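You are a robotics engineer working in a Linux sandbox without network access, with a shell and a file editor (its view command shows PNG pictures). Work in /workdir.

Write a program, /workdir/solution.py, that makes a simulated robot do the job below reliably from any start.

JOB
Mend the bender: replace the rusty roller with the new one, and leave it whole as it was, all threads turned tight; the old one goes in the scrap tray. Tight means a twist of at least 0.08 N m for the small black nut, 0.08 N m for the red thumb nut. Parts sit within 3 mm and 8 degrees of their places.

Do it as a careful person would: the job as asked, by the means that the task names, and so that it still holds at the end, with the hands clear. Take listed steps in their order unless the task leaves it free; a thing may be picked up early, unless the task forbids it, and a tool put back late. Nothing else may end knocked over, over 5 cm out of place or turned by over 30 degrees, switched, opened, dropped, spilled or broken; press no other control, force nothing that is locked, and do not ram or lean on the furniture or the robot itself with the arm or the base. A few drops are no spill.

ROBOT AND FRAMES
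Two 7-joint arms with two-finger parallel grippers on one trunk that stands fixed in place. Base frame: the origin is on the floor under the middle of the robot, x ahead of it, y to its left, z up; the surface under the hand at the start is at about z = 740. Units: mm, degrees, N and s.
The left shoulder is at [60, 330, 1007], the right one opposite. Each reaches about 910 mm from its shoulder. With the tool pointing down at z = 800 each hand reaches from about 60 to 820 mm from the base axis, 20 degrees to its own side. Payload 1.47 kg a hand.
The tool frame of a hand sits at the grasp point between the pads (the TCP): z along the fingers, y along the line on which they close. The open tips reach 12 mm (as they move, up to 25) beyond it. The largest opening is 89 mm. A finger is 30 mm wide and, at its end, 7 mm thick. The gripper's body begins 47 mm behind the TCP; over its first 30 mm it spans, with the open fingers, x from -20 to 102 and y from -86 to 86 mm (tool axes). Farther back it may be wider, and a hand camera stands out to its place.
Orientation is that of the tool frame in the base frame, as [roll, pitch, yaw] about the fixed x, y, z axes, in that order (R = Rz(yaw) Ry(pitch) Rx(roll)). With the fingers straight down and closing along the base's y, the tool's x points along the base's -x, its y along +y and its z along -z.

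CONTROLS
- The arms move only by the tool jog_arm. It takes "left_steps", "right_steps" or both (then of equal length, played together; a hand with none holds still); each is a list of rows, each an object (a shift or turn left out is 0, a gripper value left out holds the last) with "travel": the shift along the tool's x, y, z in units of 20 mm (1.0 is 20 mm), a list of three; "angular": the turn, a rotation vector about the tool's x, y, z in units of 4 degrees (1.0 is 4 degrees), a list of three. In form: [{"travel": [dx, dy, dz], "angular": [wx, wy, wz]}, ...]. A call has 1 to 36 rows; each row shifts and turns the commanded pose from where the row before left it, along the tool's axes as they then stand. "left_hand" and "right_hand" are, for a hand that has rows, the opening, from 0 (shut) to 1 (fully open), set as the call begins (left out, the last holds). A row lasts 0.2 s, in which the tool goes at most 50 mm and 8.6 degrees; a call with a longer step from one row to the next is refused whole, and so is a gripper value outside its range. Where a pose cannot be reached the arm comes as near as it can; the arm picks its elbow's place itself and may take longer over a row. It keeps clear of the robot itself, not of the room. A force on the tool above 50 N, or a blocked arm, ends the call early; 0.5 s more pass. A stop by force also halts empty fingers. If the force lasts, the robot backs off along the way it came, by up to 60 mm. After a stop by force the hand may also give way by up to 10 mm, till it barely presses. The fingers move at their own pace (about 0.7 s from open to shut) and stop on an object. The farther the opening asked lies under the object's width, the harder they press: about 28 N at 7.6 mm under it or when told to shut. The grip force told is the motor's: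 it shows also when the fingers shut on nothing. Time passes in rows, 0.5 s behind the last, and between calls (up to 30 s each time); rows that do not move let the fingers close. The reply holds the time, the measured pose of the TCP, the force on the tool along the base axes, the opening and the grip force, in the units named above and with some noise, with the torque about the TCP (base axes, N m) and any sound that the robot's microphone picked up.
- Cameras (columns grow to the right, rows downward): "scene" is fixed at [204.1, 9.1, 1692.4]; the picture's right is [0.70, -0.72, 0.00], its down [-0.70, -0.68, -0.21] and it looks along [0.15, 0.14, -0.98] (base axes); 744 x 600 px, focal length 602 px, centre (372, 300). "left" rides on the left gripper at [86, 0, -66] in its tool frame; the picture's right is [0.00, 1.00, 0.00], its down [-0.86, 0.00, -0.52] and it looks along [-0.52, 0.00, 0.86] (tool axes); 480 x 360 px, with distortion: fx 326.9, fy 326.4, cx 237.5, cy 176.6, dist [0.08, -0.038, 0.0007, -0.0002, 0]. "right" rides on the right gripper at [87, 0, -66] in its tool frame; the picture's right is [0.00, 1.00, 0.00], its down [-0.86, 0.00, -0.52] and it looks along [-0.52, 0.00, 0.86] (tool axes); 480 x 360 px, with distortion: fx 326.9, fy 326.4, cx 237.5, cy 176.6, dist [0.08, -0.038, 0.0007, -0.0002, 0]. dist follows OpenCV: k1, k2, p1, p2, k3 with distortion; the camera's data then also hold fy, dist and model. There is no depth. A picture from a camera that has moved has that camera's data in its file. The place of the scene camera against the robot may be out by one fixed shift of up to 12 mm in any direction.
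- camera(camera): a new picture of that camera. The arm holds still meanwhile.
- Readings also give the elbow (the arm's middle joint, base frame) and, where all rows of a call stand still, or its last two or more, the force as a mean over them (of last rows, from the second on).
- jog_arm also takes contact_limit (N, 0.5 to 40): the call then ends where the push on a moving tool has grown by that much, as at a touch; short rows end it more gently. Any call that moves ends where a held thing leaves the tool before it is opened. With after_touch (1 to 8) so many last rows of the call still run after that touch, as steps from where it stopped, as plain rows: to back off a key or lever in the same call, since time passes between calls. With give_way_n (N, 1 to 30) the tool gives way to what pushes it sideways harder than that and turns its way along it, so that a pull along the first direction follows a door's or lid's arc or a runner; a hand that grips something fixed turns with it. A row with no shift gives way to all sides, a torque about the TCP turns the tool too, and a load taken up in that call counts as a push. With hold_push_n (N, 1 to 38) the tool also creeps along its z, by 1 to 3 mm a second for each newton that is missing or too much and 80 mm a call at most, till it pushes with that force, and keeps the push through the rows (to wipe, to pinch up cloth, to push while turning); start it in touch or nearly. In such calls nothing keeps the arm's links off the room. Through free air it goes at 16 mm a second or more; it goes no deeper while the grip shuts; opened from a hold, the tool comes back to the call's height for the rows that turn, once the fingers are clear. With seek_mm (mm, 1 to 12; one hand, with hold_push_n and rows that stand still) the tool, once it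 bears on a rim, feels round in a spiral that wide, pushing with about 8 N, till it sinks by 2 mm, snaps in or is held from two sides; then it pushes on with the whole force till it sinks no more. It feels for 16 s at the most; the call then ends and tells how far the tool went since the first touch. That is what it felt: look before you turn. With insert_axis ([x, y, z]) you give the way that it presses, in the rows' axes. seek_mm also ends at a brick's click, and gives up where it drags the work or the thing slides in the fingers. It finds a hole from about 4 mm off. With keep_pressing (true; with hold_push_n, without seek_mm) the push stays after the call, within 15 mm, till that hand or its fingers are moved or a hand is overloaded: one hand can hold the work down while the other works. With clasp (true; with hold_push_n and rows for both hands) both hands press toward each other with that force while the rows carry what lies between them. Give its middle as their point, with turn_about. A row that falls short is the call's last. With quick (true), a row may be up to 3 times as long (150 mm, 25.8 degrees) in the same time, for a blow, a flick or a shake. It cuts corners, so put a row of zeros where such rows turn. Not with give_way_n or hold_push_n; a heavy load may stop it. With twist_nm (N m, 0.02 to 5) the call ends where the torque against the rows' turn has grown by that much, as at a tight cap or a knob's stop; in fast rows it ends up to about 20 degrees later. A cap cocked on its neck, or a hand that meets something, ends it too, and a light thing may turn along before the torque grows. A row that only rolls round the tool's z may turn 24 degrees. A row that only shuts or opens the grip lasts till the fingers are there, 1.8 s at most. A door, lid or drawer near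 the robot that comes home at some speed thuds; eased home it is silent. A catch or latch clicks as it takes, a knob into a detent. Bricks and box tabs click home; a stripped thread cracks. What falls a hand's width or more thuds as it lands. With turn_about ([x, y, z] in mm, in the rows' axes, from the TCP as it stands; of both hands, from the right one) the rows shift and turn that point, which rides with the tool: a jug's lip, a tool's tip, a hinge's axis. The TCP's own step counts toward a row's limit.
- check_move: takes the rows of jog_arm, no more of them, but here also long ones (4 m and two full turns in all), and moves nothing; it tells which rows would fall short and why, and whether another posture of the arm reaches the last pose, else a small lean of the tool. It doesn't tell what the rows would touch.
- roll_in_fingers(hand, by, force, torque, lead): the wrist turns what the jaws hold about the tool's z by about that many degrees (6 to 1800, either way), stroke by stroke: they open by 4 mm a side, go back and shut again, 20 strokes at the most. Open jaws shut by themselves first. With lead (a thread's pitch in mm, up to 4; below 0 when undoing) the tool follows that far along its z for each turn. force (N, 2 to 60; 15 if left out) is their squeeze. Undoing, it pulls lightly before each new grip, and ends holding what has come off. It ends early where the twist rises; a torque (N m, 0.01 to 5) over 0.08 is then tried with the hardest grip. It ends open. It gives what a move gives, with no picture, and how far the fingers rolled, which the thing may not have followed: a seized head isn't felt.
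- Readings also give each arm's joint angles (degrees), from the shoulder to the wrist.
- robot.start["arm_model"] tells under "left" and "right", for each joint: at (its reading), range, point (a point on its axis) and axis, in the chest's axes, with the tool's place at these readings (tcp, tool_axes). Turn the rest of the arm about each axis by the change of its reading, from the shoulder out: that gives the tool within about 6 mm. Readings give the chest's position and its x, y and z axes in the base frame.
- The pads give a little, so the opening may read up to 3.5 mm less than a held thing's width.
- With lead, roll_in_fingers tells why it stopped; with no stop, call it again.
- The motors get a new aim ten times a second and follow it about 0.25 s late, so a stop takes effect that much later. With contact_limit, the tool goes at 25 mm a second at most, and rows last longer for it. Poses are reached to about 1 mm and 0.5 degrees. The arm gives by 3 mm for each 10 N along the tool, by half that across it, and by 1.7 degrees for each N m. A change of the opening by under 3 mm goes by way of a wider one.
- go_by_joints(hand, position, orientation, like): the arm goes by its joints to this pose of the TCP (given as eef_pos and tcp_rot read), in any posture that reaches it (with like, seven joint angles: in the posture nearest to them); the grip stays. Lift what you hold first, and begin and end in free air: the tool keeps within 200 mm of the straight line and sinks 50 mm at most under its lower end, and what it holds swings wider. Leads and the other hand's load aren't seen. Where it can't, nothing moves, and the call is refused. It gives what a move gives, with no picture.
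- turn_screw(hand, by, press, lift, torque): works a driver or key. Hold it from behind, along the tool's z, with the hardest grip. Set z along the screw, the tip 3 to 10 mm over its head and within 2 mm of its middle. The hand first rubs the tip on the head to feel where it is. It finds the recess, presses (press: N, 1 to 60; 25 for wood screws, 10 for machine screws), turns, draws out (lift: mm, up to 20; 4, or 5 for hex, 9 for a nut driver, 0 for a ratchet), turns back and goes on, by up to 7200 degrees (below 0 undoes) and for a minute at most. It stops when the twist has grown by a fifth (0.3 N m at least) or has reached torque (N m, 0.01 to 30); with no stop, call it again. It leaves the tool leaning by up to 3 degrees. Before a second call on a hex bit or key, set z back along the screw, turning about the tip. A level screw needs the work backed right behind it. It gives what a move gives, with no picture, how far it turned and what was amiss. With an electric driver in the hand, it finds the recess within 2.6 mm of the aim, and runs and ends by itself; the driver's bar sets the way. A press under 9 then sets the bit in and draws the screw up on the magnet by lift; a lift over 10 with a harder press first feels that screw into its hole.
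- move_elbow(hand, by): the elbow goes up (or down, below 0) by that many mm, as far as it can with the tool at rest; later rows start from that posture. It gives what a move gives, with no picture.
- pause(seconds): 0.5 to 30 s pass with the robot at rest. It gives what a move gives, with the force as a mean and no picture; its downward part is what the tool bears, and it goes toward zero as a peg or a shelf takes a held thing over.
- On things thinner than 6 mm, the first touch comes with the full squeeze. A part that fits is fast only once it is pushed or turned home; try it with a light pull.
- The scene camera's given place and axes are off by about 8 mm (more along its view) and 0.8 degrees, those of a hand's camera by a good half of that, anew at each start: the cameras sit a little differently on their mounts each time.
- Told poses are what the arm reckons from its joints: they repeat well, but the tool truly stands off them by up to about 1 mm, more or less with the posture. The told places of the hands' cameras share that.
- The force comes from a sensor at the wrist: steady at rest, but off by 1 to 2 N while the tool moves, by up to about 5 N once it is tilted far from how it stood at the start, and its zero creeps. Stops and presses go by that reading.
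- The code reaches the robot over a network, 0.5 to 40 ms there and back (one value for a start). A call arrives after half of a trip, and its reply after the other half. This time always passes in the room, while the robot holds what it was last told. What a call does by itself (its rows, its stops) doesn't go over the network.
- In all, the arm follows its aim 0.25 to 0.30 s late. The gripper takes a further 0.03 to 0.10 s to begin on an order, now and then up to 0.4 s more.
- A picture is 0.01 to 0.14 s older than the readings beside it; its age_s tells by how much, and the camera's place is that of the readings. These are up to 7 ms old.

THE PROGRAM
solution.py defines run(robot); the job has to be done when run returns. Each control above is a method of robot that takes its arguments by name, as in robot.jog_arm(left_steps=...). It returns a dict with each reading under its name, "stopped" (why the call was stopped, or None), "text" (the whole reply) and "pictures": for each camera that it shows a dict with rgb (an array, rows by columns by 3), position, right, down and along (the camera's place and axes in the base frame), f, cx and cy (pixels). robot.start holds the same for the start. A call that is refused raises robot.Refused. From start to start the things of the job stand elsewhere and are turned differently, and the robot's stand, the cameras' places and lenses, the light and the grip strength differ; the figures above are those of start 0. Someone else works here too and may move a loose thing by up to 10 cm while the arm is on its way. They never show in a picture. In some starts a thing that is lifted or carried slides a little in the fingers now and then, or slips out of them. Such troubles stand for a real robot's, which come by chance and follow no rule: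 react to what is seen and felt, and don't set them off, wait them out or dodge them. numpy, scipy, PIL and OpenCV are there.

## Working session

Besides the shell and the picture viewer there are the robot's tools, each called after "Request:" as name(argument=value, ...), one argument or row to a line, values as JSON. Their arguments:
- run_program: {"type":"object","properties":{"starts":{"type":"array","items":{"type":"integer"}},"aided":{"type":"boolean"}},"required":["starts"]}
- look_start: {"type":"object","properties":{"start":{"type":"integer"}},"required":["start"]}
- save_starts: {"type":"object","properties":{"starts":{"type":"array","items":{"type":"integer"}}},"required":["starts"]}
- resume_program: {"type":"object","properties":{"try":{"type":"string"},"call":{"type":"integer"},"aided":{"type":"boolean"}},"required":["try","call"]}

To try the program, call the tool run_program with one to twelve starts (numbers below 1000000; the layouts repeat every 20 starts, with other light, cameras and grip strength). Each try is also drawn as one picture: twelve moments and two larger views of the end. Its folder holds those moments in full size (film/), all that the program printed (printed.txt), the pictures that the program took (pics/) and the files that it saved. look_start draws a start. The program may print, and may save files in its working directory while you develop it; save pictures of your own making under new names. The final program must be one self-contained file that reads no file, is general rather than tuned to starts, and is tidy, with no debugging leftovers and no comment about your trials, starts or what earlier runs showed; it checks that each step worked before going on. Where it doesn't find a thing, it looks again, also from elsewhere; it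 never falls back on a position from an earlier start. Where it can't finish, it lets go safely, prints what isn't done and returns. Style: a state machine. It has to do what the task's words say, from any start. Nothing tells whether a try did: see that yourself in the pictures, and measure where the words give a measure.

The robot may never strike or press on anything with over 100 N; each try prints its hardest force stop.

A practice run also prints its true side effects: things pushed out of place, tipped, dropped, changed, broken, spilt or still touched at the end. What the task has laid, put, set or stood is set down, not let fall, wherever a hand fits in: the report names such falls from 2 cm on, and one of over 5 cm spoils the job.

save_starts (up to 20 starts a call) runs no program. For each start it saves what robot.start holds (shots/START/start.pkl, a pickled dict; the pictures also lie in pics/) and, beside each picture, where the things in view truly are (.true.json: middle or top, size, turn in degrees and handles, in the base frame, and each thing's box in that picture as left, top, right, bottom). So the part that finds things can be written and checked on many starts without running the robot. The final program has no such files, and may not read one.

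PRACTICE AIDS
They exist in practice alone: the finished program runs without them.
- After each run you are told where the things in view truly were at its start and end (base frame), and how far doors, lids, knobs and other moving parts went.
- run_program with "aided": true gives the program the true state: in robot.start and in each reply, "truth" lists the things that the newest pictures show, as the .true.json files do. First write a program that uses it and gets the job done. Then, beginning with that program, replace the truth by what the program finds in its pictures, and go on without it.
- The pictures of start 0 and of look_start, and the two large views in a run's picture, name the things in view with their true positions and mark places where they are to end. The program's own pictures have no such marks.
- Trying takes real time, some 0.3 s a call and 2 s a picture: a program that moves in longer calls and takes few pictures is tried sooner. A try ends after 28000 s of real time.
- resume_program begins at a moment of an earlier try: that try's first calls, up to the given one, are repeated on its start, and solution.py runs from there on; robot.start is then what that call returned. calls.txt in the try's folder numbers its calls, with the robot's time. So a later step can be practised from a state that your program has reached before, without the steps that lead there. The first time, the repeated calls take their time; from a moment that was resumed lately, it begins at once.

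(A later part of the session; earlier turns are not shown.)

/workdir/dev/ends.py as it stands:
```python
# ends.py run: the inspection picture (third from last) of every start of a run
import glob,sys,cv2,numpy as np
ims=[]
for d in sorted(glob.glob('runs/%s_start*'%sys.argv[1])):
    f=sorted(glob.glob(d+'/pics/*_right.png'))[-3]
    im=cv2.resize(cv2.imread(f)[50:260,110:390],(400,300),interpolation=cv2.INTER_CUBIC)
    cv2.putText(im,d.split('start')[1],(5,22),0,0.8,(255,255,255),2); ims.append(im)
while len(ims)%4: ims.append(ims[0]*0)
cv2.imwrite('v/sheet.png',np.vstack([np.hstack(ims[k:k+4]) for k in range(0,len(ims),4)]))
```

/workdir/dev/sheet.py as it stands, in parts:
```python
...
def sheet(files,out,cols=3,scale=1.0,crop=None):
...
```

View /workdir/v/sheet.png

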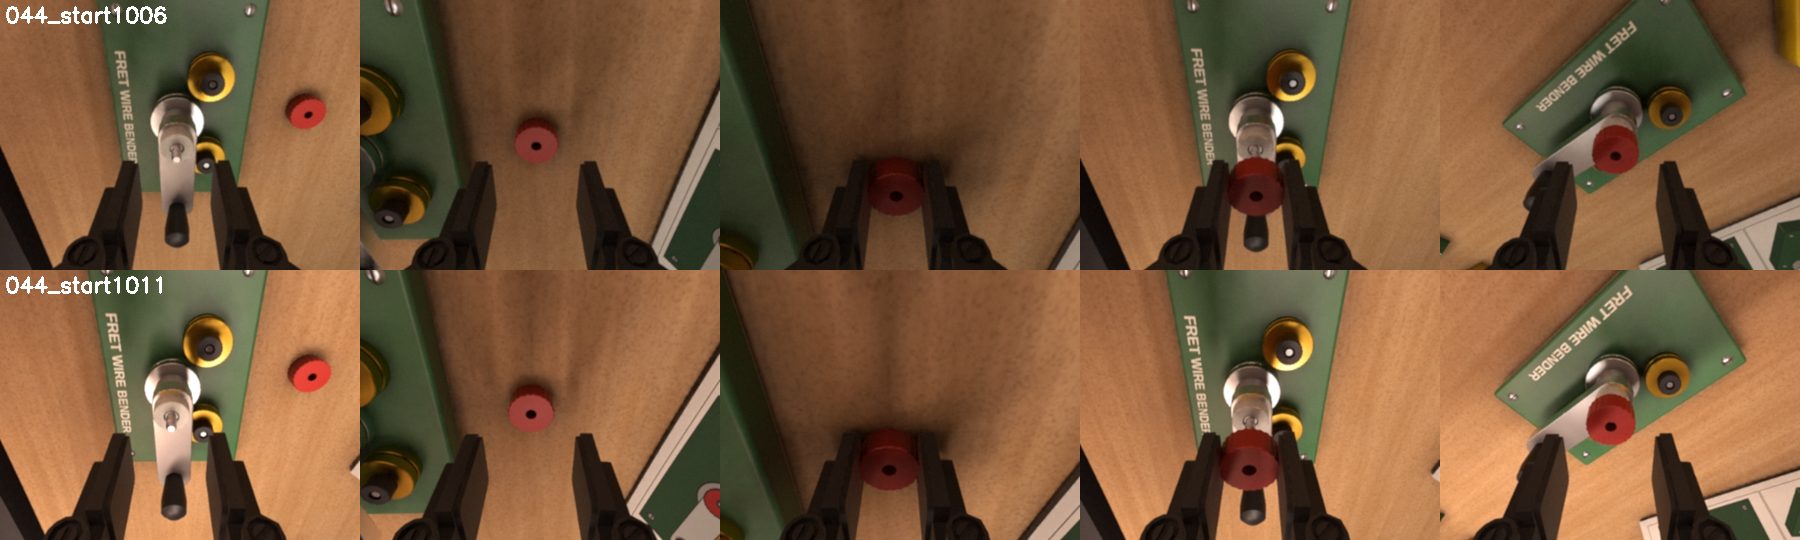

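Request:
run_program(
  starts=[1012,1013,1014,1015,1016,1017,1018,1019,52341,77707,314155,900017],
)

```text
start 1012: the program ran to its end; ended at 669 s after 258 calls; force stops 0; side effects: none; picture: runs/045_start1012/film.png
truly, at the start (base frame, mm): new roller middle [293.0, -115.0, 758.0], turned -124.0 degrees; brass guide roller middle [376.0, 53.0, 767.0], turned -90.0 degrees; brass guide roller middle [376.0, -13.0, 767.0], turned -90.0 degrees; crank middle [353.0, -14.0, 805.0], turned -90.0 degrees; white spacer middle [353.0, 20.0, 802.0], turned -90.0 degrees; small black nut middle [376.0, 53.0, 779.0], turned -90.0 degrees; small black nut middle [376.0, -13.0, 779.0], turned -90.0 degrees; red thumb nut middle [353.0, 20.0, 813.0], turned -90.0 degrees; rusty roller middle [353.0, 20.0, 778.0], turned -90.0 degrees; scrap top [386.0, 224.0, 744.0], turned -114.0 degrees; scrap tray middle [386.0, 224.0, 754.0], turned -114.0 degrees; bender leaflet middle [658.0, 130.0, 873.0], turned -92.0 degrees; knob carton middle [433.0, -300.0, 752.0], turned -96.0 degrees; pickup carton middle [518.0, -290.0, 753.0], turned -86.0 degrees; pick carton middle [353.0, -290.0, 749.0], turned -82.0 degrees; wax tin middle [273.0, -300.0, 749.0], turned -90.0 degrees
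truly, at the end (base frame, mm): new roller middle [353.0, 20.0, 778.0], turned -90.0 degrees; brass guide roller middle [376.0, 53.0, 767.0], turned -90.0 degrees; brass guide roller middle [376.0, -13.0, 767.0], turned -90.0 degrees; crank middle [353.0, -14.0, 805.0], turned -91.0 degrees; white spacer middle [353.0, 20.0, 802.0], turned 136.0 degrees; small black nut middle [376.0, 53.0, 779.0], turned -90.0 degrees; small black nut middle [376.0, -13.0, 779.0], turned -90.0 degrees; red thumb nut middle [353.0, 20.0, 813.0], turned -1.0 degrees; rusty roller middle [387.0, 225.0, 762.0], turned -120.0 degrees; scrap top [386.0, 224.0, 744.0], turned -114.0 degrees; scrap tray middle [386.0, 224.0, 754.0], turned -114.0 degrees; bender leaflet middle [658.0, 130.0, 873.0], turned -92.0 degrees
truly, parts that move: blue card box inner wall turns from 90 (shut) to 0 (open) degrees: 0 at the start, 0 to 0 on the way, 0 at the end; blue card box wall top turns from 90 (shut) to 0 (open) degrees: 0 at the start, 0 to 0 on the way, 0 at the end
The bender is mended and the rusty roller is in the scrap tray.

start 1013: the program ran to its end; ended at 755 s after 304 calls; force stops 0; side effects: none; picture: runs/045_start1013/film.png
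truly, at the start (base frame, mm): new roller middle [298.0, 164.0, 758.0], turned 148.0 degrees; brass guide roller middle [426.0, 103.0, 767.0], turned -90.0 degrees; brass guide roller middle [426.0, 37.0, 767.0], turned -90.0 degrees; crank middle [403.0, 35.0, 805.0], turned -90.0 degrees; small black nut middle [426.0, 103.0, 779.0], turned -90.0 degrees; small black nut middle [426.0, 37.0, 779.0], turned -90.0 degrees; red thumb nut middle [403.0, 70.0, 813.0], turned -90.0 degrees; rusty roller middle [403.0, 70.0, 778.0], turned -90.0 degrees; scrap top [437.0, 294.0, 744.0], turned -118.0 degrees; scrap tray middle [437.0, 294.0, 754.0], turned -118.0 degrees; bender leaflet middle [727.0, 139.0, 873.0], turned -81.0 degrees; pick carton middle [403.0, -240.0, 749.0], turned -82.0 degrees; wax tin middle [323.0, -250.0, 749.0], turned -90.0 degrees; knob carton middle [483.0, -250.0, 752.0], turned -96.0 degrees; pickup carton middle [568.0, -240.0, 753.0], turned -86.0 degrees
truly, at the end (base frame, mm): new roller middle [403.0, 70.0, 778.0], turned -180.0 degrees; brass guide roller middle [426.0, 103.0, 767.0], turned -90.0 degrees; brass guide roller middle [426.0, 37.0, 767.0], turned -90.0 degrees; crank middle [403.0, 36.0, 805.0], turned -90.0 degrees; small black nut middle [426.0, 103.0, 779.0], turned -90.0 degrees; small black nut middle [426.0, 37.0, 779.0], turned -90.0 degrees; red thumb nut middle [403.0, 70.0, 813.0], turned -10.0 degrees; rusty roller middle [443.0, 273.0, 762.0], turned -92.0 degrees; scrap top [436.0, 294.0, 744.0], turned -118.0 degrees; scrap tray middle [436.0, 294.0, 754.0], turned -118.0 degrees; bender leaflet middle [727.0, 139.0, 873.0], turned -81.0 degrees
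truly, parts that move: blue card box inner wall turns from 90 (shut) to 0 (open) degrees: 0 at the start, 0 to 0 on the way, 0 at the end; blue card box right front ear turns from 90 (shut) to 0 (open) degrees: -0 at the start, -0 to -0 on the way, -0 at the end; blue card box wall top turns from 90 (shut) to 0 (open) degrees: 0 at the start, 0 to 0 on the way, 0 at the end; blue card box front wall turns from 90 (shut) to 0 (open) degrees: -0 at the start, -0 to -0 on the way, -0 at the end
scrap: stopped in row 11 (right hand): the held thing left the tool
The bender is mended and the rusty roller is in the scrap tray.

start 1014: the program ran to its end; ended at 683 s after 266 calls; force stops 0; side effects: none; picture: runs/045_start1014/film.png
truly, at the start (base frame, mm): new roller middle [462.0, 109.0, 758.0], turned 123.0 degrees; brass guide roller middle [376.0, 53.0, 767.0], turned -90.0 degrees; brass guide roller middle [376.0, -13.0, 767.0], turned -90.0 degrees; crank middle [353.0, -15.0, 805.0], turned -90.0 degrees; white spacer middle [353.0, 20.0, 802.0], turned -90.0 degrees; small black nut middle [376.0, 53.0, 779.0], turned -90.0 degrees; small black nut middle [376.0, -13.0, 779.0], turned -90.0 degrees; red thumb nut middle [353.0, 20.0, 813.0], turned -90.0 degrees; rusty roller middle [353.0, 20.0, 778.0], turned -90.0 degrees; scrap top [372.0, 269.0, 744.0], turned -61.0 degrees; scrap tray middle [372.0, 269.0, 754.0], turned -61.0 degrees; bender leaflet middle [651.0, 166.0, 873.0], turned -100.0 degrees; knob carton middle [433.0, -300.0, 752.0], turned -96.0 degrees; pickup carton middle [518.0, -290.0, 753.0], turned -86.0 degrees; blue card box inner wall middle [403.0, -421.0, 741.0], turned to 0.0 degrees (shut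 90.0, open 0.0)
truly, at the end (base frame, mm): new roller middle [353.0, 20.0, 778.0], turned 90.0 degrees; brass guide roller middle [376.0, 53.0, 767.0], turned -90.0 degrees; brass guide roller middle [376.0, -13.0, 767.0], turned -90.0 degrees; crank middle [353.0, -14.0, 805.0], turned -90.0 degrees; white spacer middle [353.0, 20.0, 802.0], turned 100.0 degrees; small black nut middle [376.0, 53.0, 779.0], turned -90.0 degrees; small black nut middle [376.0, -13.0, 779.0], turned -90.0 degrees; red thumb nut middle [353.0, 20.0, 813.0], turned -1.0 degrees; rusty roller middle [372.0, 268.0, 762.0], turned -117.0 degrees; scrap top [372.0, 269.0, 744.0], turned -61.0 degrees; scrap tray middle [372.0, 269.0, 754.0], turned -61.0 degrees; bender leaflet middle [651.0, 166.0, 873.0], turned -100.0 degrees
truly, parts that move: blue card box inner wall turns from 90 (shut) to 0 (open) degrees: 0 at the start, 0 to 0 on the way, 0 at the end
The bender is mended and the rusty roller is in the scrap tray.

start 1015: the program ran to its end; ended at 656 s after 271 calls; force stops 0; side effects: none; picture: runs/045_start1015/film.png
truly, at the start (base frame, mm): new roller middle [717.0, -107.0, 758.0], turned -160.0 degrees; brass guide roller middle [576.0, 53.0, 767.0], turned -90.0 degrees; brass guide roller middle [576.0, -13.0, 767.0], turned -90.0 degrees; crank middle [553.0, -14.0, 805.0], turned -90.0 degrees; white spacer middle [553.0, 20.0, 802.0], turned -90.0 degrees; small black nut middle [576.0, 53.0, 779.0], turned -90.0 degrees; small black nut middle [576.0, -13.0, 779.0], turned -90.0 degrees; red thumb nut middle [553.0, 20.0, 813.0], turned -90.0 degrees; rusty roller middle [553.0, 20.0, 778.0], turned -90.0 degrees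; scrap top [614.0, 260.0, 744.0], turned -87.0 degrees; wax tin middle [473.0, -300.0, 749.0], turned -90.0 degrees; pick carton middle [553.0, -290.0, 749.0], turned -82.0 degrees; scrap tray middle [614.0, 260.0, 754.0], turned -87.0 degrees; knob carton middle [633.0, -300.0, 752.0], turned -96.0 degrees; blue card box inner wall middle [603.0, -421.0, 741.0], turned to 0.0 degrees (shut 90.0, open 0.0); blue card box right front ear middle [475.0, -481.0, 741.0], turned to -0.0 degrees (shut 90.0, open 0.0)
truly, at the end (base frame, mm): new roller middle [553.0, 20.0, 778.0], turned -180.0 degrees; brass guide roller middle [576.0, 53.0, 767.0], turned -90.0 degrees; brass guide roller middle [576.0, -13.0, 767.0], turned -90.0 degrees; crank middle [554.0, -14.0, 805.0], turned -90.0 degrees; white spacer middle [553.0, 20.0, 802.0], turned 90.0 degrees; small black nut middle [576.0, 53.0, 779.0], turned -90.0 degrees; small black nut middle [576.0, -13.0, 779.0], turned -90.0 degrees; red thumb nut middle [553.0, 20.0, 813.0], turned 0.0 degrees; rusty roller middle [609.0, 253.0, 762.0], turned -134.0 degrees; scrap top [615.0, 260.0, 744.0], turned -87.0 degrees; scrap tray middle [615.0, 260.0, 754.0], turned -87.0 degrees; bender leaflet middle [869.0, 75.0, 873.0], turned -86.0 degrees
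truly, parts that move: blue card box inner wall turns from 90 (shut) to 0 (open) degrees: 0 at the start, 0 to 0 on the way, 0 at the end; blue card box right front ear turns from 90 (shut) to 0 (open) degrees: -0 at the start, -0 to -0 on the way, -0 at the end
The bender is mended and the rusty roller is in the scrap tray.

start 1016: the program ran to its end; ended at 652 s after 259 calls; force stops 0; side effects: none; picture: runs/045_start1016/film.png
truly, at the start (base frame, mm): new roller middle [288.0, -41.0, 758.0], turned 117.0 degrees; brass guide roller middle [376.0, 103.0, 767.0], turned -90.0 degrees; brass guide roller middle [376.0, 37.0, 767.0], turned -90.0 degrees; crank middle [353.0, 35.0, 805.0], turned -90.0 degrees; small black nut middle [376.0, 103.0, 779.0], turned -90.0 degrees; small black nut middle [376.0, 37.0, 779.0], turned -90.0 degrees; red thumb nut middle [353.0, 70.0, 813.0], turned -90.0 degrees; rusty roller middle [353.0, 70.0, 778.0], turned -90.0 degrees; scrap top [364.0, 298.0, 744.0], turned -99.0 degrees; scrap tray middle [364.0, 298.0, 754.0], turned -99.0 degrees; bender leaflet middle [676.0, 216.0, 873.0], turned -100.0 degrees; pick carton middle [353.0, -240.0, 749.0], turned -82.0 degrees; knob carton middle [433.0, -250.0, 752.0], turned -96.0 degrees; pickup carton middle [518.0, -240.0, 753.0], turned -86.0 degrees; wax tin middle [273.0, -250.0, 749.0], turned -90.0 degrees
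truly, at the end (base frame, mm): new roller middle [353.0, 70.0, 778.0], turned 89.0 degrees; brass guide roller middle [376.0, 103.0, 767.0], turned -90.0 degrees; brass guide roller middle [376.0, 37.0, 767.0], turned -90.0 degrees; crank middle [353.0, 36.0, 805.0], turned -91.0 degrees; small black nut middle [376.0, 103.0, 779.0], turned -90.0 degrees; small black nut middle [376.0, 37.0, 779.0], turned -90.0 degrees; red thumb nut middle [353.0, 70.0, 813.0], turned -2.0 degrees; rusty roller middle [364.0, 299.0, 762.0], turned -116.0 degrees; scrap top [364.0, 298.0, 744.0], turned -99.0 degrees; scrap tray middle [364.0, 298.0, 754.0], turned -99.0 degrees; bender leaflet middle [676.0, 216.0, 873.0], turned -100.0 degrees
truly, parts that move: blue card box inner wall turns from 90 (shut) to 0 (open) degrees: 0 at the start, 0 to 0 on the way, 0 at the end
The bender is mended and the rusty roller is in the scrap tray.

start 1017: the program ran to its end; ended at 659 s after 265 calls; force stops 0; side effects: none; picture: runs/045_start1017/film.png
truly, at the start (base frame, mm): new roller middle [585.0, -165.0, 758.0], turned 118.0 degrees; brass guide roller middle [576.0, 53.0, 767.0], turned -90.0 degrees; brass guide roller middle [576.0, -13.0, 767.0], turned -90.0 degrees; crank middle [553.0, -14.0, 805.0], turned -90.0 degrees; white spacer middle [553.0, 20.0, 802.0], turned -90.0 degrees; small black nut middle [576.0, 53.0, 779.0], turned -90.0 degrees; small black nut middle [576.0, -13.0, 779.0], turned -90.0 degrees; red thumb nut middle [553.0, 20.0, 813.0], turned -90.0 degrees; rusty roller middle [553.0, 20.0, 778.0], turned -90.0 degrees; scrap top [494.0, 241.0, 744.0], turned -120.0 degrees; scrap tray middle [494.0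, 241.0, 754.0], turned -120.0 degrees; wax tin middle [473.0, -300.0, 749.0], turned -90.0 degrees; pick carton middle [553.0, -290.0, 749.0], turned -82.0 degrees; knob carton middle [633.0, -300.0, 752.0], turned -96.0 degrees; pickup carton middle [718.0, -290.0, 753.0], turned -86.0 degrees; bender leaflet middle [783.0, 132.0, 873.0], turned -90.0 degrees
truly, at the end (base frame, mm): new roller middle [553.0, 21.0, 778.0], turned 90.0 degrees; brass guide roller middle [576.0, 53.0, 767.0], turned -90.0 degrees; brass guide roller middle [576.0, -13.0, 767.0], turned -90.0 degrees; crank middle [553.0, -14.0, 805.0], turned -90.0 degrees; white spacer middle [553.0, 20.0, 802.0], turned 120.0 degrees; small black nut middle [576.0, 53.0, 779.0], turned -90.0 degrees; small black nut middle [576.0, -13.0, 779.0], turned -90.0 degrees; red thumb nut middle [553.0, 20.0, 813.0], turned -91.0 degrees; rusty roller middle [495.0, 241.0, 762.0], turned -102.0 degrees; scrap top [494.0, 241.0, 744.0], turned -120.0 degrees; bender leaflet middle [783.0, 132.0, 873.0], turned -90.0 degrees; scrap tray middle [494.0, 241.0, 754.0], turned -120.0 degrees
truly, parts that move: blue card box inner wall turns from 90 (shut) to 0 (open) degrees: 0 at the start, 0 to 0 on the way, 0 at the end; blue card box wall top turns from 90 (shut) to 0 (open) degrees: 0 at the start, 0 to 0 on the way, 0 at the end
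The bender is mended and the rusty roller is in the scrap tray.

start 1018: the program ran to its end; ended at 694 s after 279 calls; force stops 0; side effects: none; picture: runs/045_start1018/film.png
truly, at the start (base frame, mm): new roller middle [501.0, -9.0, 758.0], turned -2.0 degrees; brass guide roller middle [376.0, 53.0, 767.0], turned -90.0 degrees; brass guide roller middle [376.0, -13.0, 767.0], turned -90.0 degrees; crank middle [353.0, -14.0, 805.0], turned -90.0 degrees; white spacer middle [353.0, 20.0, 802.0], turned -90.0 degrees; small black nut middle [376.0, 53.0, 779.0], turned -90.0 degrees; small black nut middle [376.0, -13.0, 779.0], turned -90.0 degrees; red thumb nut middle [353.0, 20.0, 813.0], turned -90.0 degrees; rusty roller middle [353.0, 20.0, 778.0], turned -90.0 degrees; scrap top [397.0, 221.0, 744.0], turned -87.0 degrees; scrap tray middle [397.0, 221.0, 754.0], turned -87.0 degrees; bender leaflet middle [640.0, 91.0, 873.0], turned -89.0 degrees; pickup carton middle [518.0, -290.0, 753.0], turned -86.0 degrees; knob carton middle [433.0, -300.0, 752.0], turned -96.0 degrees; pick carton middle [353.0, -290.0, 749.0], turned -82.0 degrees; wax tin middle [273.0, -300.0, 749.0], turned -90.0 degrees
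truly, at the end (base frame, mm): new roller middle [353.0, 20.0, 778.0], turned 0.0 degrees; brass guide roller middle [376.0, 53.0, 767.0], turned -90.0 degrees; brass guide roller middle [376.0, -13.0, 767.0], turned -90.0 degrees; crank middle [354.0, -15.0, 805.0], turned -90.0 degrees; white spacer middle [353.0, 20.0, 802.0], turned 90.0 degrees; small black nut middle [376.0, 53.0, 779.0], turned -90.0 degrees; small black nut middle [376.0, -13.0, 779.0], turned -90.0 degrees; red thumb nut middle [353.0, 20.0, 813.0], turned -61.0 degrees; rusty roller middle [396.0, 222.0, 762.0], turned -121.0 degrees; scrap top [397.0, 221.0, 744.0], turned -87.0 degrees; scrap tray middle [397.0, 221.0, 754.0], turned -87.0 degrees; bender leaflet middle [640.0, 91.0, 873.0], turned -89.0 degrees
The bender is mended and the rusty roller is in the scrap tray.

start 1019: the program ran to its end; ended at 690 s after 286 calls; force stops 0; side effects: none; picture: runs/045_start1019/film.png
truly, at the start (base frame, mm): new roller middle [434.0, -142.0, 758.0], turned -20.0 degrees; brass guide roller middle [376.0, 53.0, 767.0], turned -90.0 degrees; brass guide roller middle [376.0, -13.0, 767.0], turned -90.0 degrees; crank middle [353.0, -14.0, 805.0], turned -90.0 degrees; white spacer middle [353.0, 20.0, 802.0], turned -90.0 degrees; small black nut middle [376.0, 53.0, 779.0], turned -90.0 degrees; small black nut middle [376.0, -13.0, 779.0], turned -90.0 degrees; red thumb nut middle [353.0, 20.0, 813.0], turned -90.0 degrees; rusty roller middle [353.0, 20.0, 778.0], turned -90.0 degrees; scrap top [307.0, 205.0, 744.0], turned -108.0 degrees; knob carton middle [433.0, -300.0, 752.0], turned -96.0 degrees; pickup carton middle [518.0, -290.0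, 753.0], turned -86.0 degrees; bender leaflet middle [638.0, 96.0, 873.0], turned -100.0 degrees; scrap tray middle [307.0, 205.0, 754.0], turned -108.0 degrees; pick carton middle [353.0, -290.0, 749.0], turned -82.0 degrees; wax tin middle [273.0, -300.0, 749.0], turned -90.0 degrees
truly, at the end (base frame, mm): new roller middle [353.0, 20.0, 778.0], turned 1.0 degrees; brass guide roller middle [376.0, 53.0, 767.0], turned -90.0 degrees; brass guide roller middle [376.0, -13.0, 767.0], turned -90.0 degrees; crank middle [353.0, -15.0, 805.0], turned -90.0 degrees; white spacer middle [353.0, 20.0, 802.0], turned 134.0 degrees; small black nut middle [376.0, 53.0, 779.0], turned -90.0 degrees; small black nut middle [376.0, -13.0, 779.0], turned -90.0 degrees; red thumb nut middle [353.0, 20.0, 813.0], turned -1.0 degrees; rusty roller middle [306.0, 205.0, 762.0], turned -115.0 degrees; scrap top [307.0, 205.0, 744.0], turned -108.0 degrees; scrap tray middle [307.0, 205.0, 754.0], turned -108.0 degrees; bender leaflet middle [638.0, 96.0, 873.0], turned -100.0 degrees
truly, parts that move: blue card box inner wall turns from 90 (shut) to 0 (open) degrees: 0 at the start, 0 to 0 on the way, 0 at the end
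The bender is mended and the rusty roller is in the scrap tray.

start 52341: the program ran to its end; ended at 683 s after 289 calls; force stops 0; side effects: none; picture: runs/045_start52341/film.png
truly, at the start (base frame, mm): new roller middle [438.0, 119.0, 758.0], turned 168.0 degrees; brass guide roller middle [376.0, 53.0, 767.0], turned -90.0 degrees; brass guide roller middle [376.0, -13.0, 767.0], turned -90.0 degrees; crank middle [353.0, -14.0, 805.0], turned -90.0 degrees; small black nut middle [376.0, 53.0, 779.0], turned -90.0 degrees; small black nut middle [376.0, -13.0, 779.0], turned -90.0 degrees; red thumb nut middle [353.0, 20.0, 813.0], turned -90.0 degrees; rusty roller middle [353.0, 20.0, 778.0], turned -90.0 degrees; scrap top [307.0, 247.0, 744.0], turned -60.0 degrees; bender leaflet middle [592.0, 131.0, 873.0], turned -91.0 degrees; scrap tray middle [307.0, 247.0, 754.0], turned -60.0 degrees; knob carton middle [433.0, -300.0, 752.0], turned -96.0 degrees; pickup carton middle [518.0, -290.0, 753.0], turned -86.0 degrees; pick carton middle [353.0, -290.0, 749.0], turned -82.0 degrees; wax tin middle [273.0, -300.0, 749.0], turned -90.0 degrees; blue card box inner wall middle [403.0, -421.0, 741.0], turned to 0.0 degrees (shut 90.0, open 0.0)
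truly, at the end (base frame, mm): new roller middle [353.0, 20.0, 778.0], turned -180.0 degrees; brass guide roller middle [376.0, 53.0, 767.0], turned -90.0 degrees; brass guide roller middle [376.0, -13.0, 767.0], turned -90.0 degrees; crank middle [353.0, -14.0, 805.0], turned -90.0 degrees; small black nut middle [376.0, 53.0, 779.0], turned -90.0 degrees; small black nut middle [376.0, -13.0, 779.0], turned -90.0 degrees; red thumb nut middle [353.0, 20.0, 813.0], turned -61.0 degrees; rusty roller middle [306.0, 247.0, 762.0], turned -113.0 degrees; scrap top [307.0, 247.0, 744.0], turned -60.0 degrees; bender leaflet middle [592.0, 131.0, 873.0], turned -91.0 degrees; scrap tray middle [307.0, 247.0, 754.0], turned -60.0 degrees
truly, parts that move: blue card box inner wall turns from 90 (shut) to 0 (open) degrees: 0 at the start, 0 to 0 on the way, 0 at the end
The bender is mended and the rusty roller is in the scrap tray.

start 77707: the program ran to its end; ended at 700 s after 277 calls; force stops 0; side effects: none; picture: runs/045_start77707/film.png
truly, at the start (base frame, mm): new roller middle [310.0, 130.0, 758.0], turned -6.0 degrees; brass guide roller middle [376.0, 53.0, 767.0], turned -90.0 degrees; brass guide roller middle [376.0, -13.0, 767.0], turned -90.0 degrees; crank middle [353.0, -15.0, 805.0], turned -90.0 degrees; white spacer middle [353.0, 20.0, 802.0], turned -90.0 degrees; small black nut middle [376.0, 53.0, 779.0], turned -90.0 degrees; small black nut middle [376.0, -13.0, 779.0], turned -90.0 degrees; red thumb nut middle [353.0, 20.0, 813.0], turned -90.0 degrees; rusty roller middle [353.0, 20.0, 778.0], turned -90.0 degrees; scrap top [304.0, 251.0, 744.0], turned -124.0 degrees; bender leaflet middle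 [581.0, 146.0, 873.0], turned -92.0 degrees; scrap tray middle [304.0, 251.0, 754.0], turned -124.0 degrees; pick carton middle [353.0, -290.0, 749.0], turned -82.0 degrees; knob carton middle [433.0, -300.0, 752.0], turned -96.0 degrees; pickup carton middle [518.0, -290.0, 753.0], turned -86.0 degrees; wax tin middle [273.0, -300.0, 749.0], turned -90.0 degrees
truly, at the end (base frame, mm): new roller middle [353.0, 20.0, 778.0], turned 0.0 degrees; brass guide roller middle [376.0, 53.0, 767.0], turned -90.0 degrees; brass guide roller middle [376.0, -13.0, 767.0], turned -90.0 degrees; crank middle [353.0, -14.0, 805.0], turned -90.0 degrees; white spacer middle [353.0, 20.0, 802.0], turned -159.0 degrees; small black nut middle [376.0, 53.0, 779.0], turned -90.0 degrees; small black nut middle [376.0, -13.0, 779.0], turned -90.0 degrees; red thumb nut middle [353.0, 20.0, 813.0], turned -91.0 degrees; rusty roller middle [304.0, 252.0, 762.0], turned -112.0 degrees; scrap top [304.0, 251.0, 744.0], turned -124.0 degrees; bender leaflet middle [581.0, 146.0, 873.0], turned -92.0 degrees; scrap tray middle [304.0, 251.0, 754.0], turned -124.0 degrees
The bender is mended and the rusty roller is in the scrap tray.

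start 314155: the program ran to its end; ended at 688 s after 283 calls; force stops 0; side effects: none; picture: runs/045_start314155/film.png
truly, at the start (base frame, mm): new roller middle [717.0, -107.0, 758.0], turned -160.0 degrees; brass guide roller middle [576.0, 53.0, 767.0], turned -90.0 degrees; brass guide roller middle [576.0, -13.0, 767.0], turned -90.0 degrees; crank middle [553.0, -14.0, 805.0], turned -90.0 degrees; white spacer middle [553.0, 20.0, 802.0], turned -90.0 degrees; small black nut middle [576.0, 53.0, 779.0], turned -90.0 degrees; small black nut middle [576.0, -13.0, 779.0], turned -90.0 degrees; red thumb nut middle [553.0, 20.0, 813.0], turned -90.0 degrees; rusty roller middle [553.0, 20.0, 778.0], turned -90.0 degrees; scrap top [614.0, 260.0, 744.0], turned -87.0 degrees; wax tin middle [473.0, -300.0, 749.0], turned -90.0 degrees; scrap tray middle [614.0, 260.0, 754.0], turned -87.0 degrees; pick carton middle [553.0, -290.0, 749.0], turned -82.0 degrees
truly, at the end (base frame, mm): new roller middle [553.0, 20.0, 778.0], turned -180.0 degrees; brass guide roller middle [576.0, 53.0, 767.0], turned -90.0 degrees; brass guide roller middle [576.0, -13.0, 767.0], turned -90.0 degrees; crank middle [553.0, -15.0, 805.0], turned -90.0 degrees; white spacer middle [553.0, 20.0, 802.0], turned -39.0 degrees; small black nut middle [576.0, 53.0, 779.0], turned -90.0 degrees; small black nut middle [576.0, -13.0, 779.0], turned -90.0 degrees; red thumb nut middle [553.0, 20.0, 813.0], turned -76.0 degrees; rusty roller middle [613.0, 259.0, 762.0], turned -132.0 degrees; scrap top [614.0, 260.0, 744.0], turned -87.0 degrees; scrap tray middle [614.0, 260.0, 754.0], turned -87.0 degrees; bender leaflet middle [869.0, 75.0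, 873.0], turned -86.0 degrees
truly, parts that move: blue card box inner wall turns from 90 (shut) to 0 (open) degrees: 0 at the start, 0 to 0 on the way, 0 at the end; blue card box wall top turns from 90 (shut) to 0 (open) degrees: 0 at the start, 0 to 0 on the way, 0 at the end
The bender is mended and the rusty roller is in the scrap tray.

start 900017: the program ran to its end; ended at 669 s after 270 calls; force stops 0; side effects: none; picture: runs/045_start900017/film.png
truly, at the start (base frame, mm): new roller middle [585.0, -165.0, 758.0], turned 118.0 degrees; brass guide roller middle [576.0, 53.0, 767.0], turned -90.0 degrees; brass guide roller middle [576.0, -13.0, 767.0], turned -90.0 degrees; crank middle [553.0, -14.0, 805.0], turned -90.0 degrees; white spacer middle [553.0, 20.0, 802.0], turned -90.0 degrees; small black nut middle [576.0, 53.0, 779.0], turned -90.0 degrees; small black nut middle [576.0, -13.0, 779.0], turned -90.0 degrees; red thumb nut middle [553.0, 20.0, 813.0], turned -90.0 degrees; rusty roller middle [553.0, 20.0, 778.0], turned -90.0 degrees; scrap top [494.0, 241.0, 744.0], turned -120.0 degrees; scrap tray middle [494.0, 241.0, 754.0], turned -120.0 degrees; wax tin middle [473.0, -300.0, 749.0], turned -90.0 degrees; pick carton middle [553.0, -290.0, 749.0], turned -82.0 degrees; knob carton middle [633.0, -300.0, 752.0], turned -96.0 degrees; pickup carton middle [718.0, -290.0, 753.0], turned -86.0 degrees; bender leaflet middle [783.0, 132.0, 873.0], turned -90.0 degrees
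truly, at the end (base frame, mm): new roller middle [553.0, 20.0, 778.0], turned 90.0 degrees; brass guide roller middle [576.0, 53.0, 767.0], turned -90.0 degrees; brass guide roller middle [576.0, -13.0, 767.0], turned -90.0 degrees; crank middle [553.0, -14.0, 805.0], turned -90.0 degrees; white spacer middle [553.0, 20.0, 802.0], turned 37.0 degrees; small black nut middle [576.0, 53.0, 779.0], turned -90.0 degrees; small black nut middle [576.0, -13.0, 779.0], turned -90.0 degrees; red thumb nut middle [553.0, 20.0, 813.0], turned -91.0 degrees; rusty roller middle [491.0, 236.0, 762.0], turned -127.0 degrees; scrap top [494.0, 241.0, 744.0], turned -120.0 degrees; bender leaflet middle [783.0, 132.0, 873.0], turned -90.0 degrees; scrap tray middle [494.0, 241.0, 754.0], turned -120.0 degrees
truly, parts that move: blue card box inner wall turns from 90 (shut) to 0 (open) degrees: 0 at the start, 0 to 0 on the way, 0 at the end; blue card box wall top turns from 90 (shut) to 0 (open) degrees: 0 at the start, 0 to 0 on the way, 0 at the end
The bender is mended and the rusty roller is in the scrap tray.
```

```bash
cd /workdir && python3 dev/ends.py 045 && python3 - <<'EOF'
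import glob,cv2,numpy as np
row=[]
for d in '044_start1006 044_start1011 045_start1013 045_start1016 045_start52341'.split():
    f=sorted(glob.glob('runs/'+d+'/pics/*_right.png'))[-11]
    im=cv2.resize(cv2.imread(f)[135:255,178:298],(320,320),interpolation=cv2.INTER_CUBIC)
    cv2.putText(im,d.split('start')[1],(5,22),0,0.8,(0,255,255),2); row.append(im)
cv2.imwrite('v/sheet.png',np.vstack([cv2.imread('v/sheet.png'),np.hstack(row)]))
EOF
cat runs/044_start1001/printed.txt runs/044_start1002/printed.txt runs/045_start1013/printed.txt | cut -c1-140; for d in runs/04[45]_start*; do wc -l < $d/printed.txt; done | tr '\n' ' '; cmp solution.py dev/final_044.py && echo same
```

```text
lift: stopped in row 7 (right hand): the force on the tool changed by as much as was asked
put_on: stopped in row 9 (right hand): the held thing left the tool
put_on: the new roller has slid in the fingers
The bender is mended and the rusty roller is in the scrap tray.
put_on: stopped in row 1 (right hand): the held thing left the tool
The bender is mended and the rusty roller is in the scrap tray.
scrap: stopped in row 11 (right hand): the held thing left the tool
The bender is mended and the rusty roller is in the scrap tray.
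1 4 2 1 1 1 1 1 1 1 1 1 1 2 1 1 1 1 1 1 1 1 1 1 same
```

View /workdir/v/sheet.png

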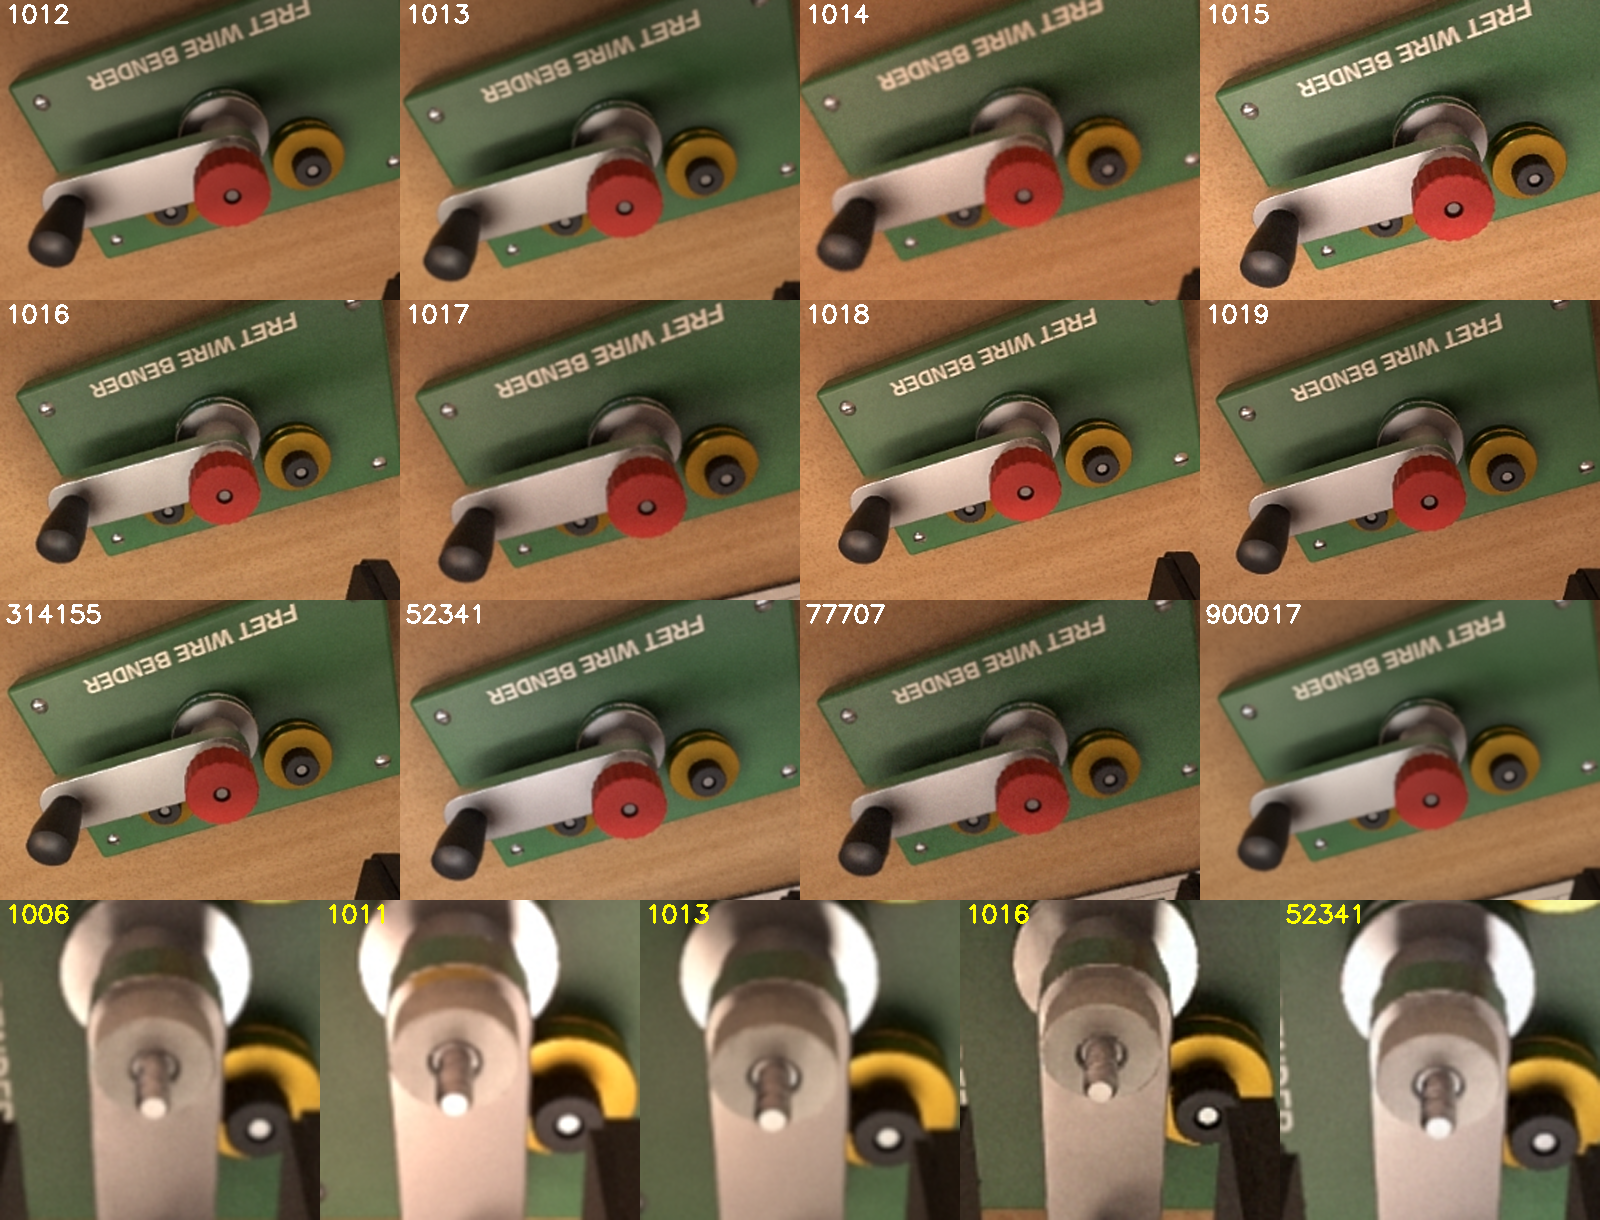

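View /workdir/runs/045_start1013/film.png

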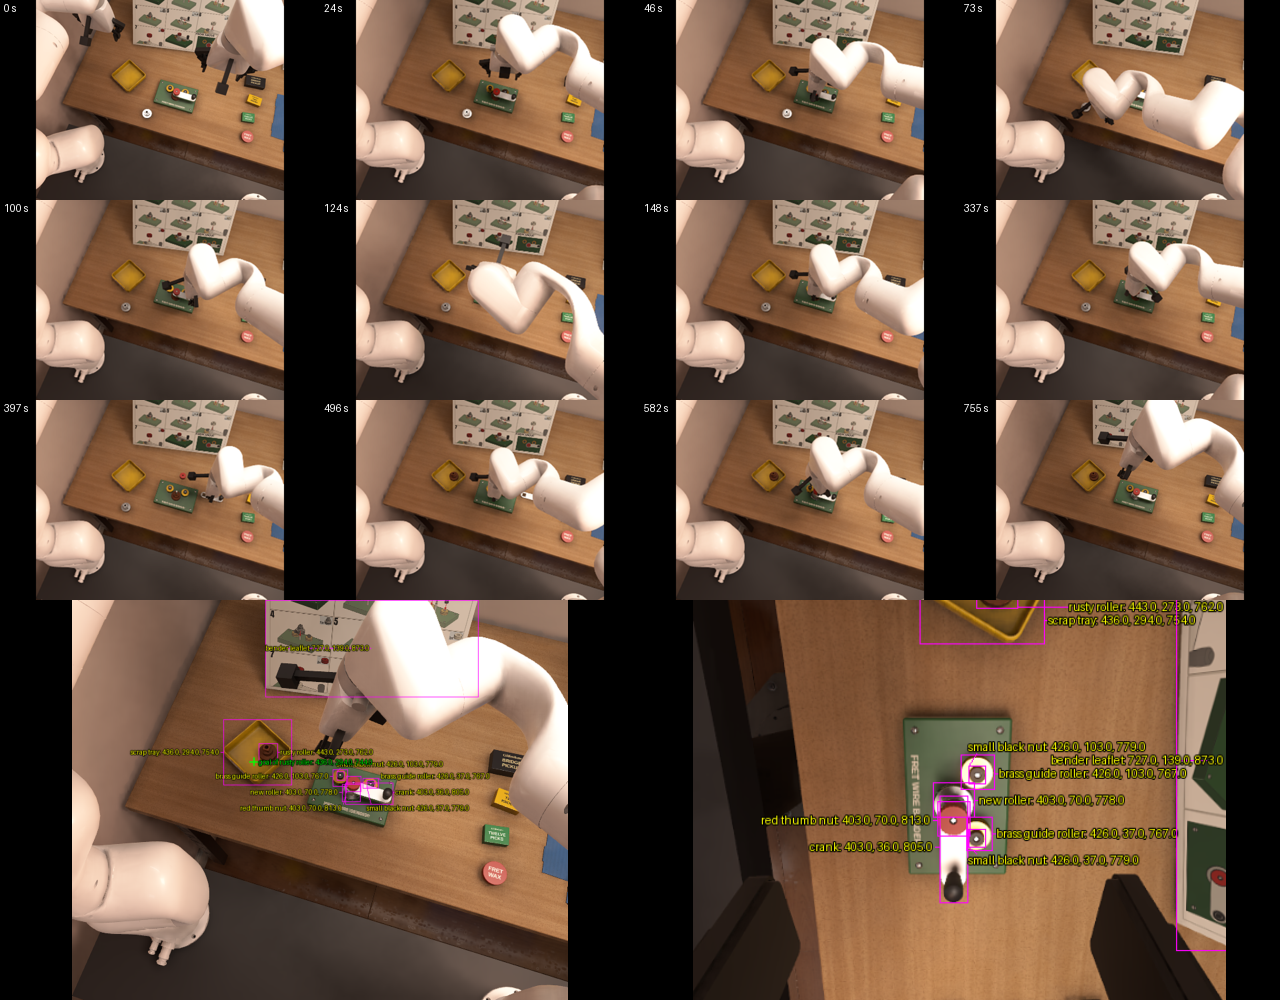

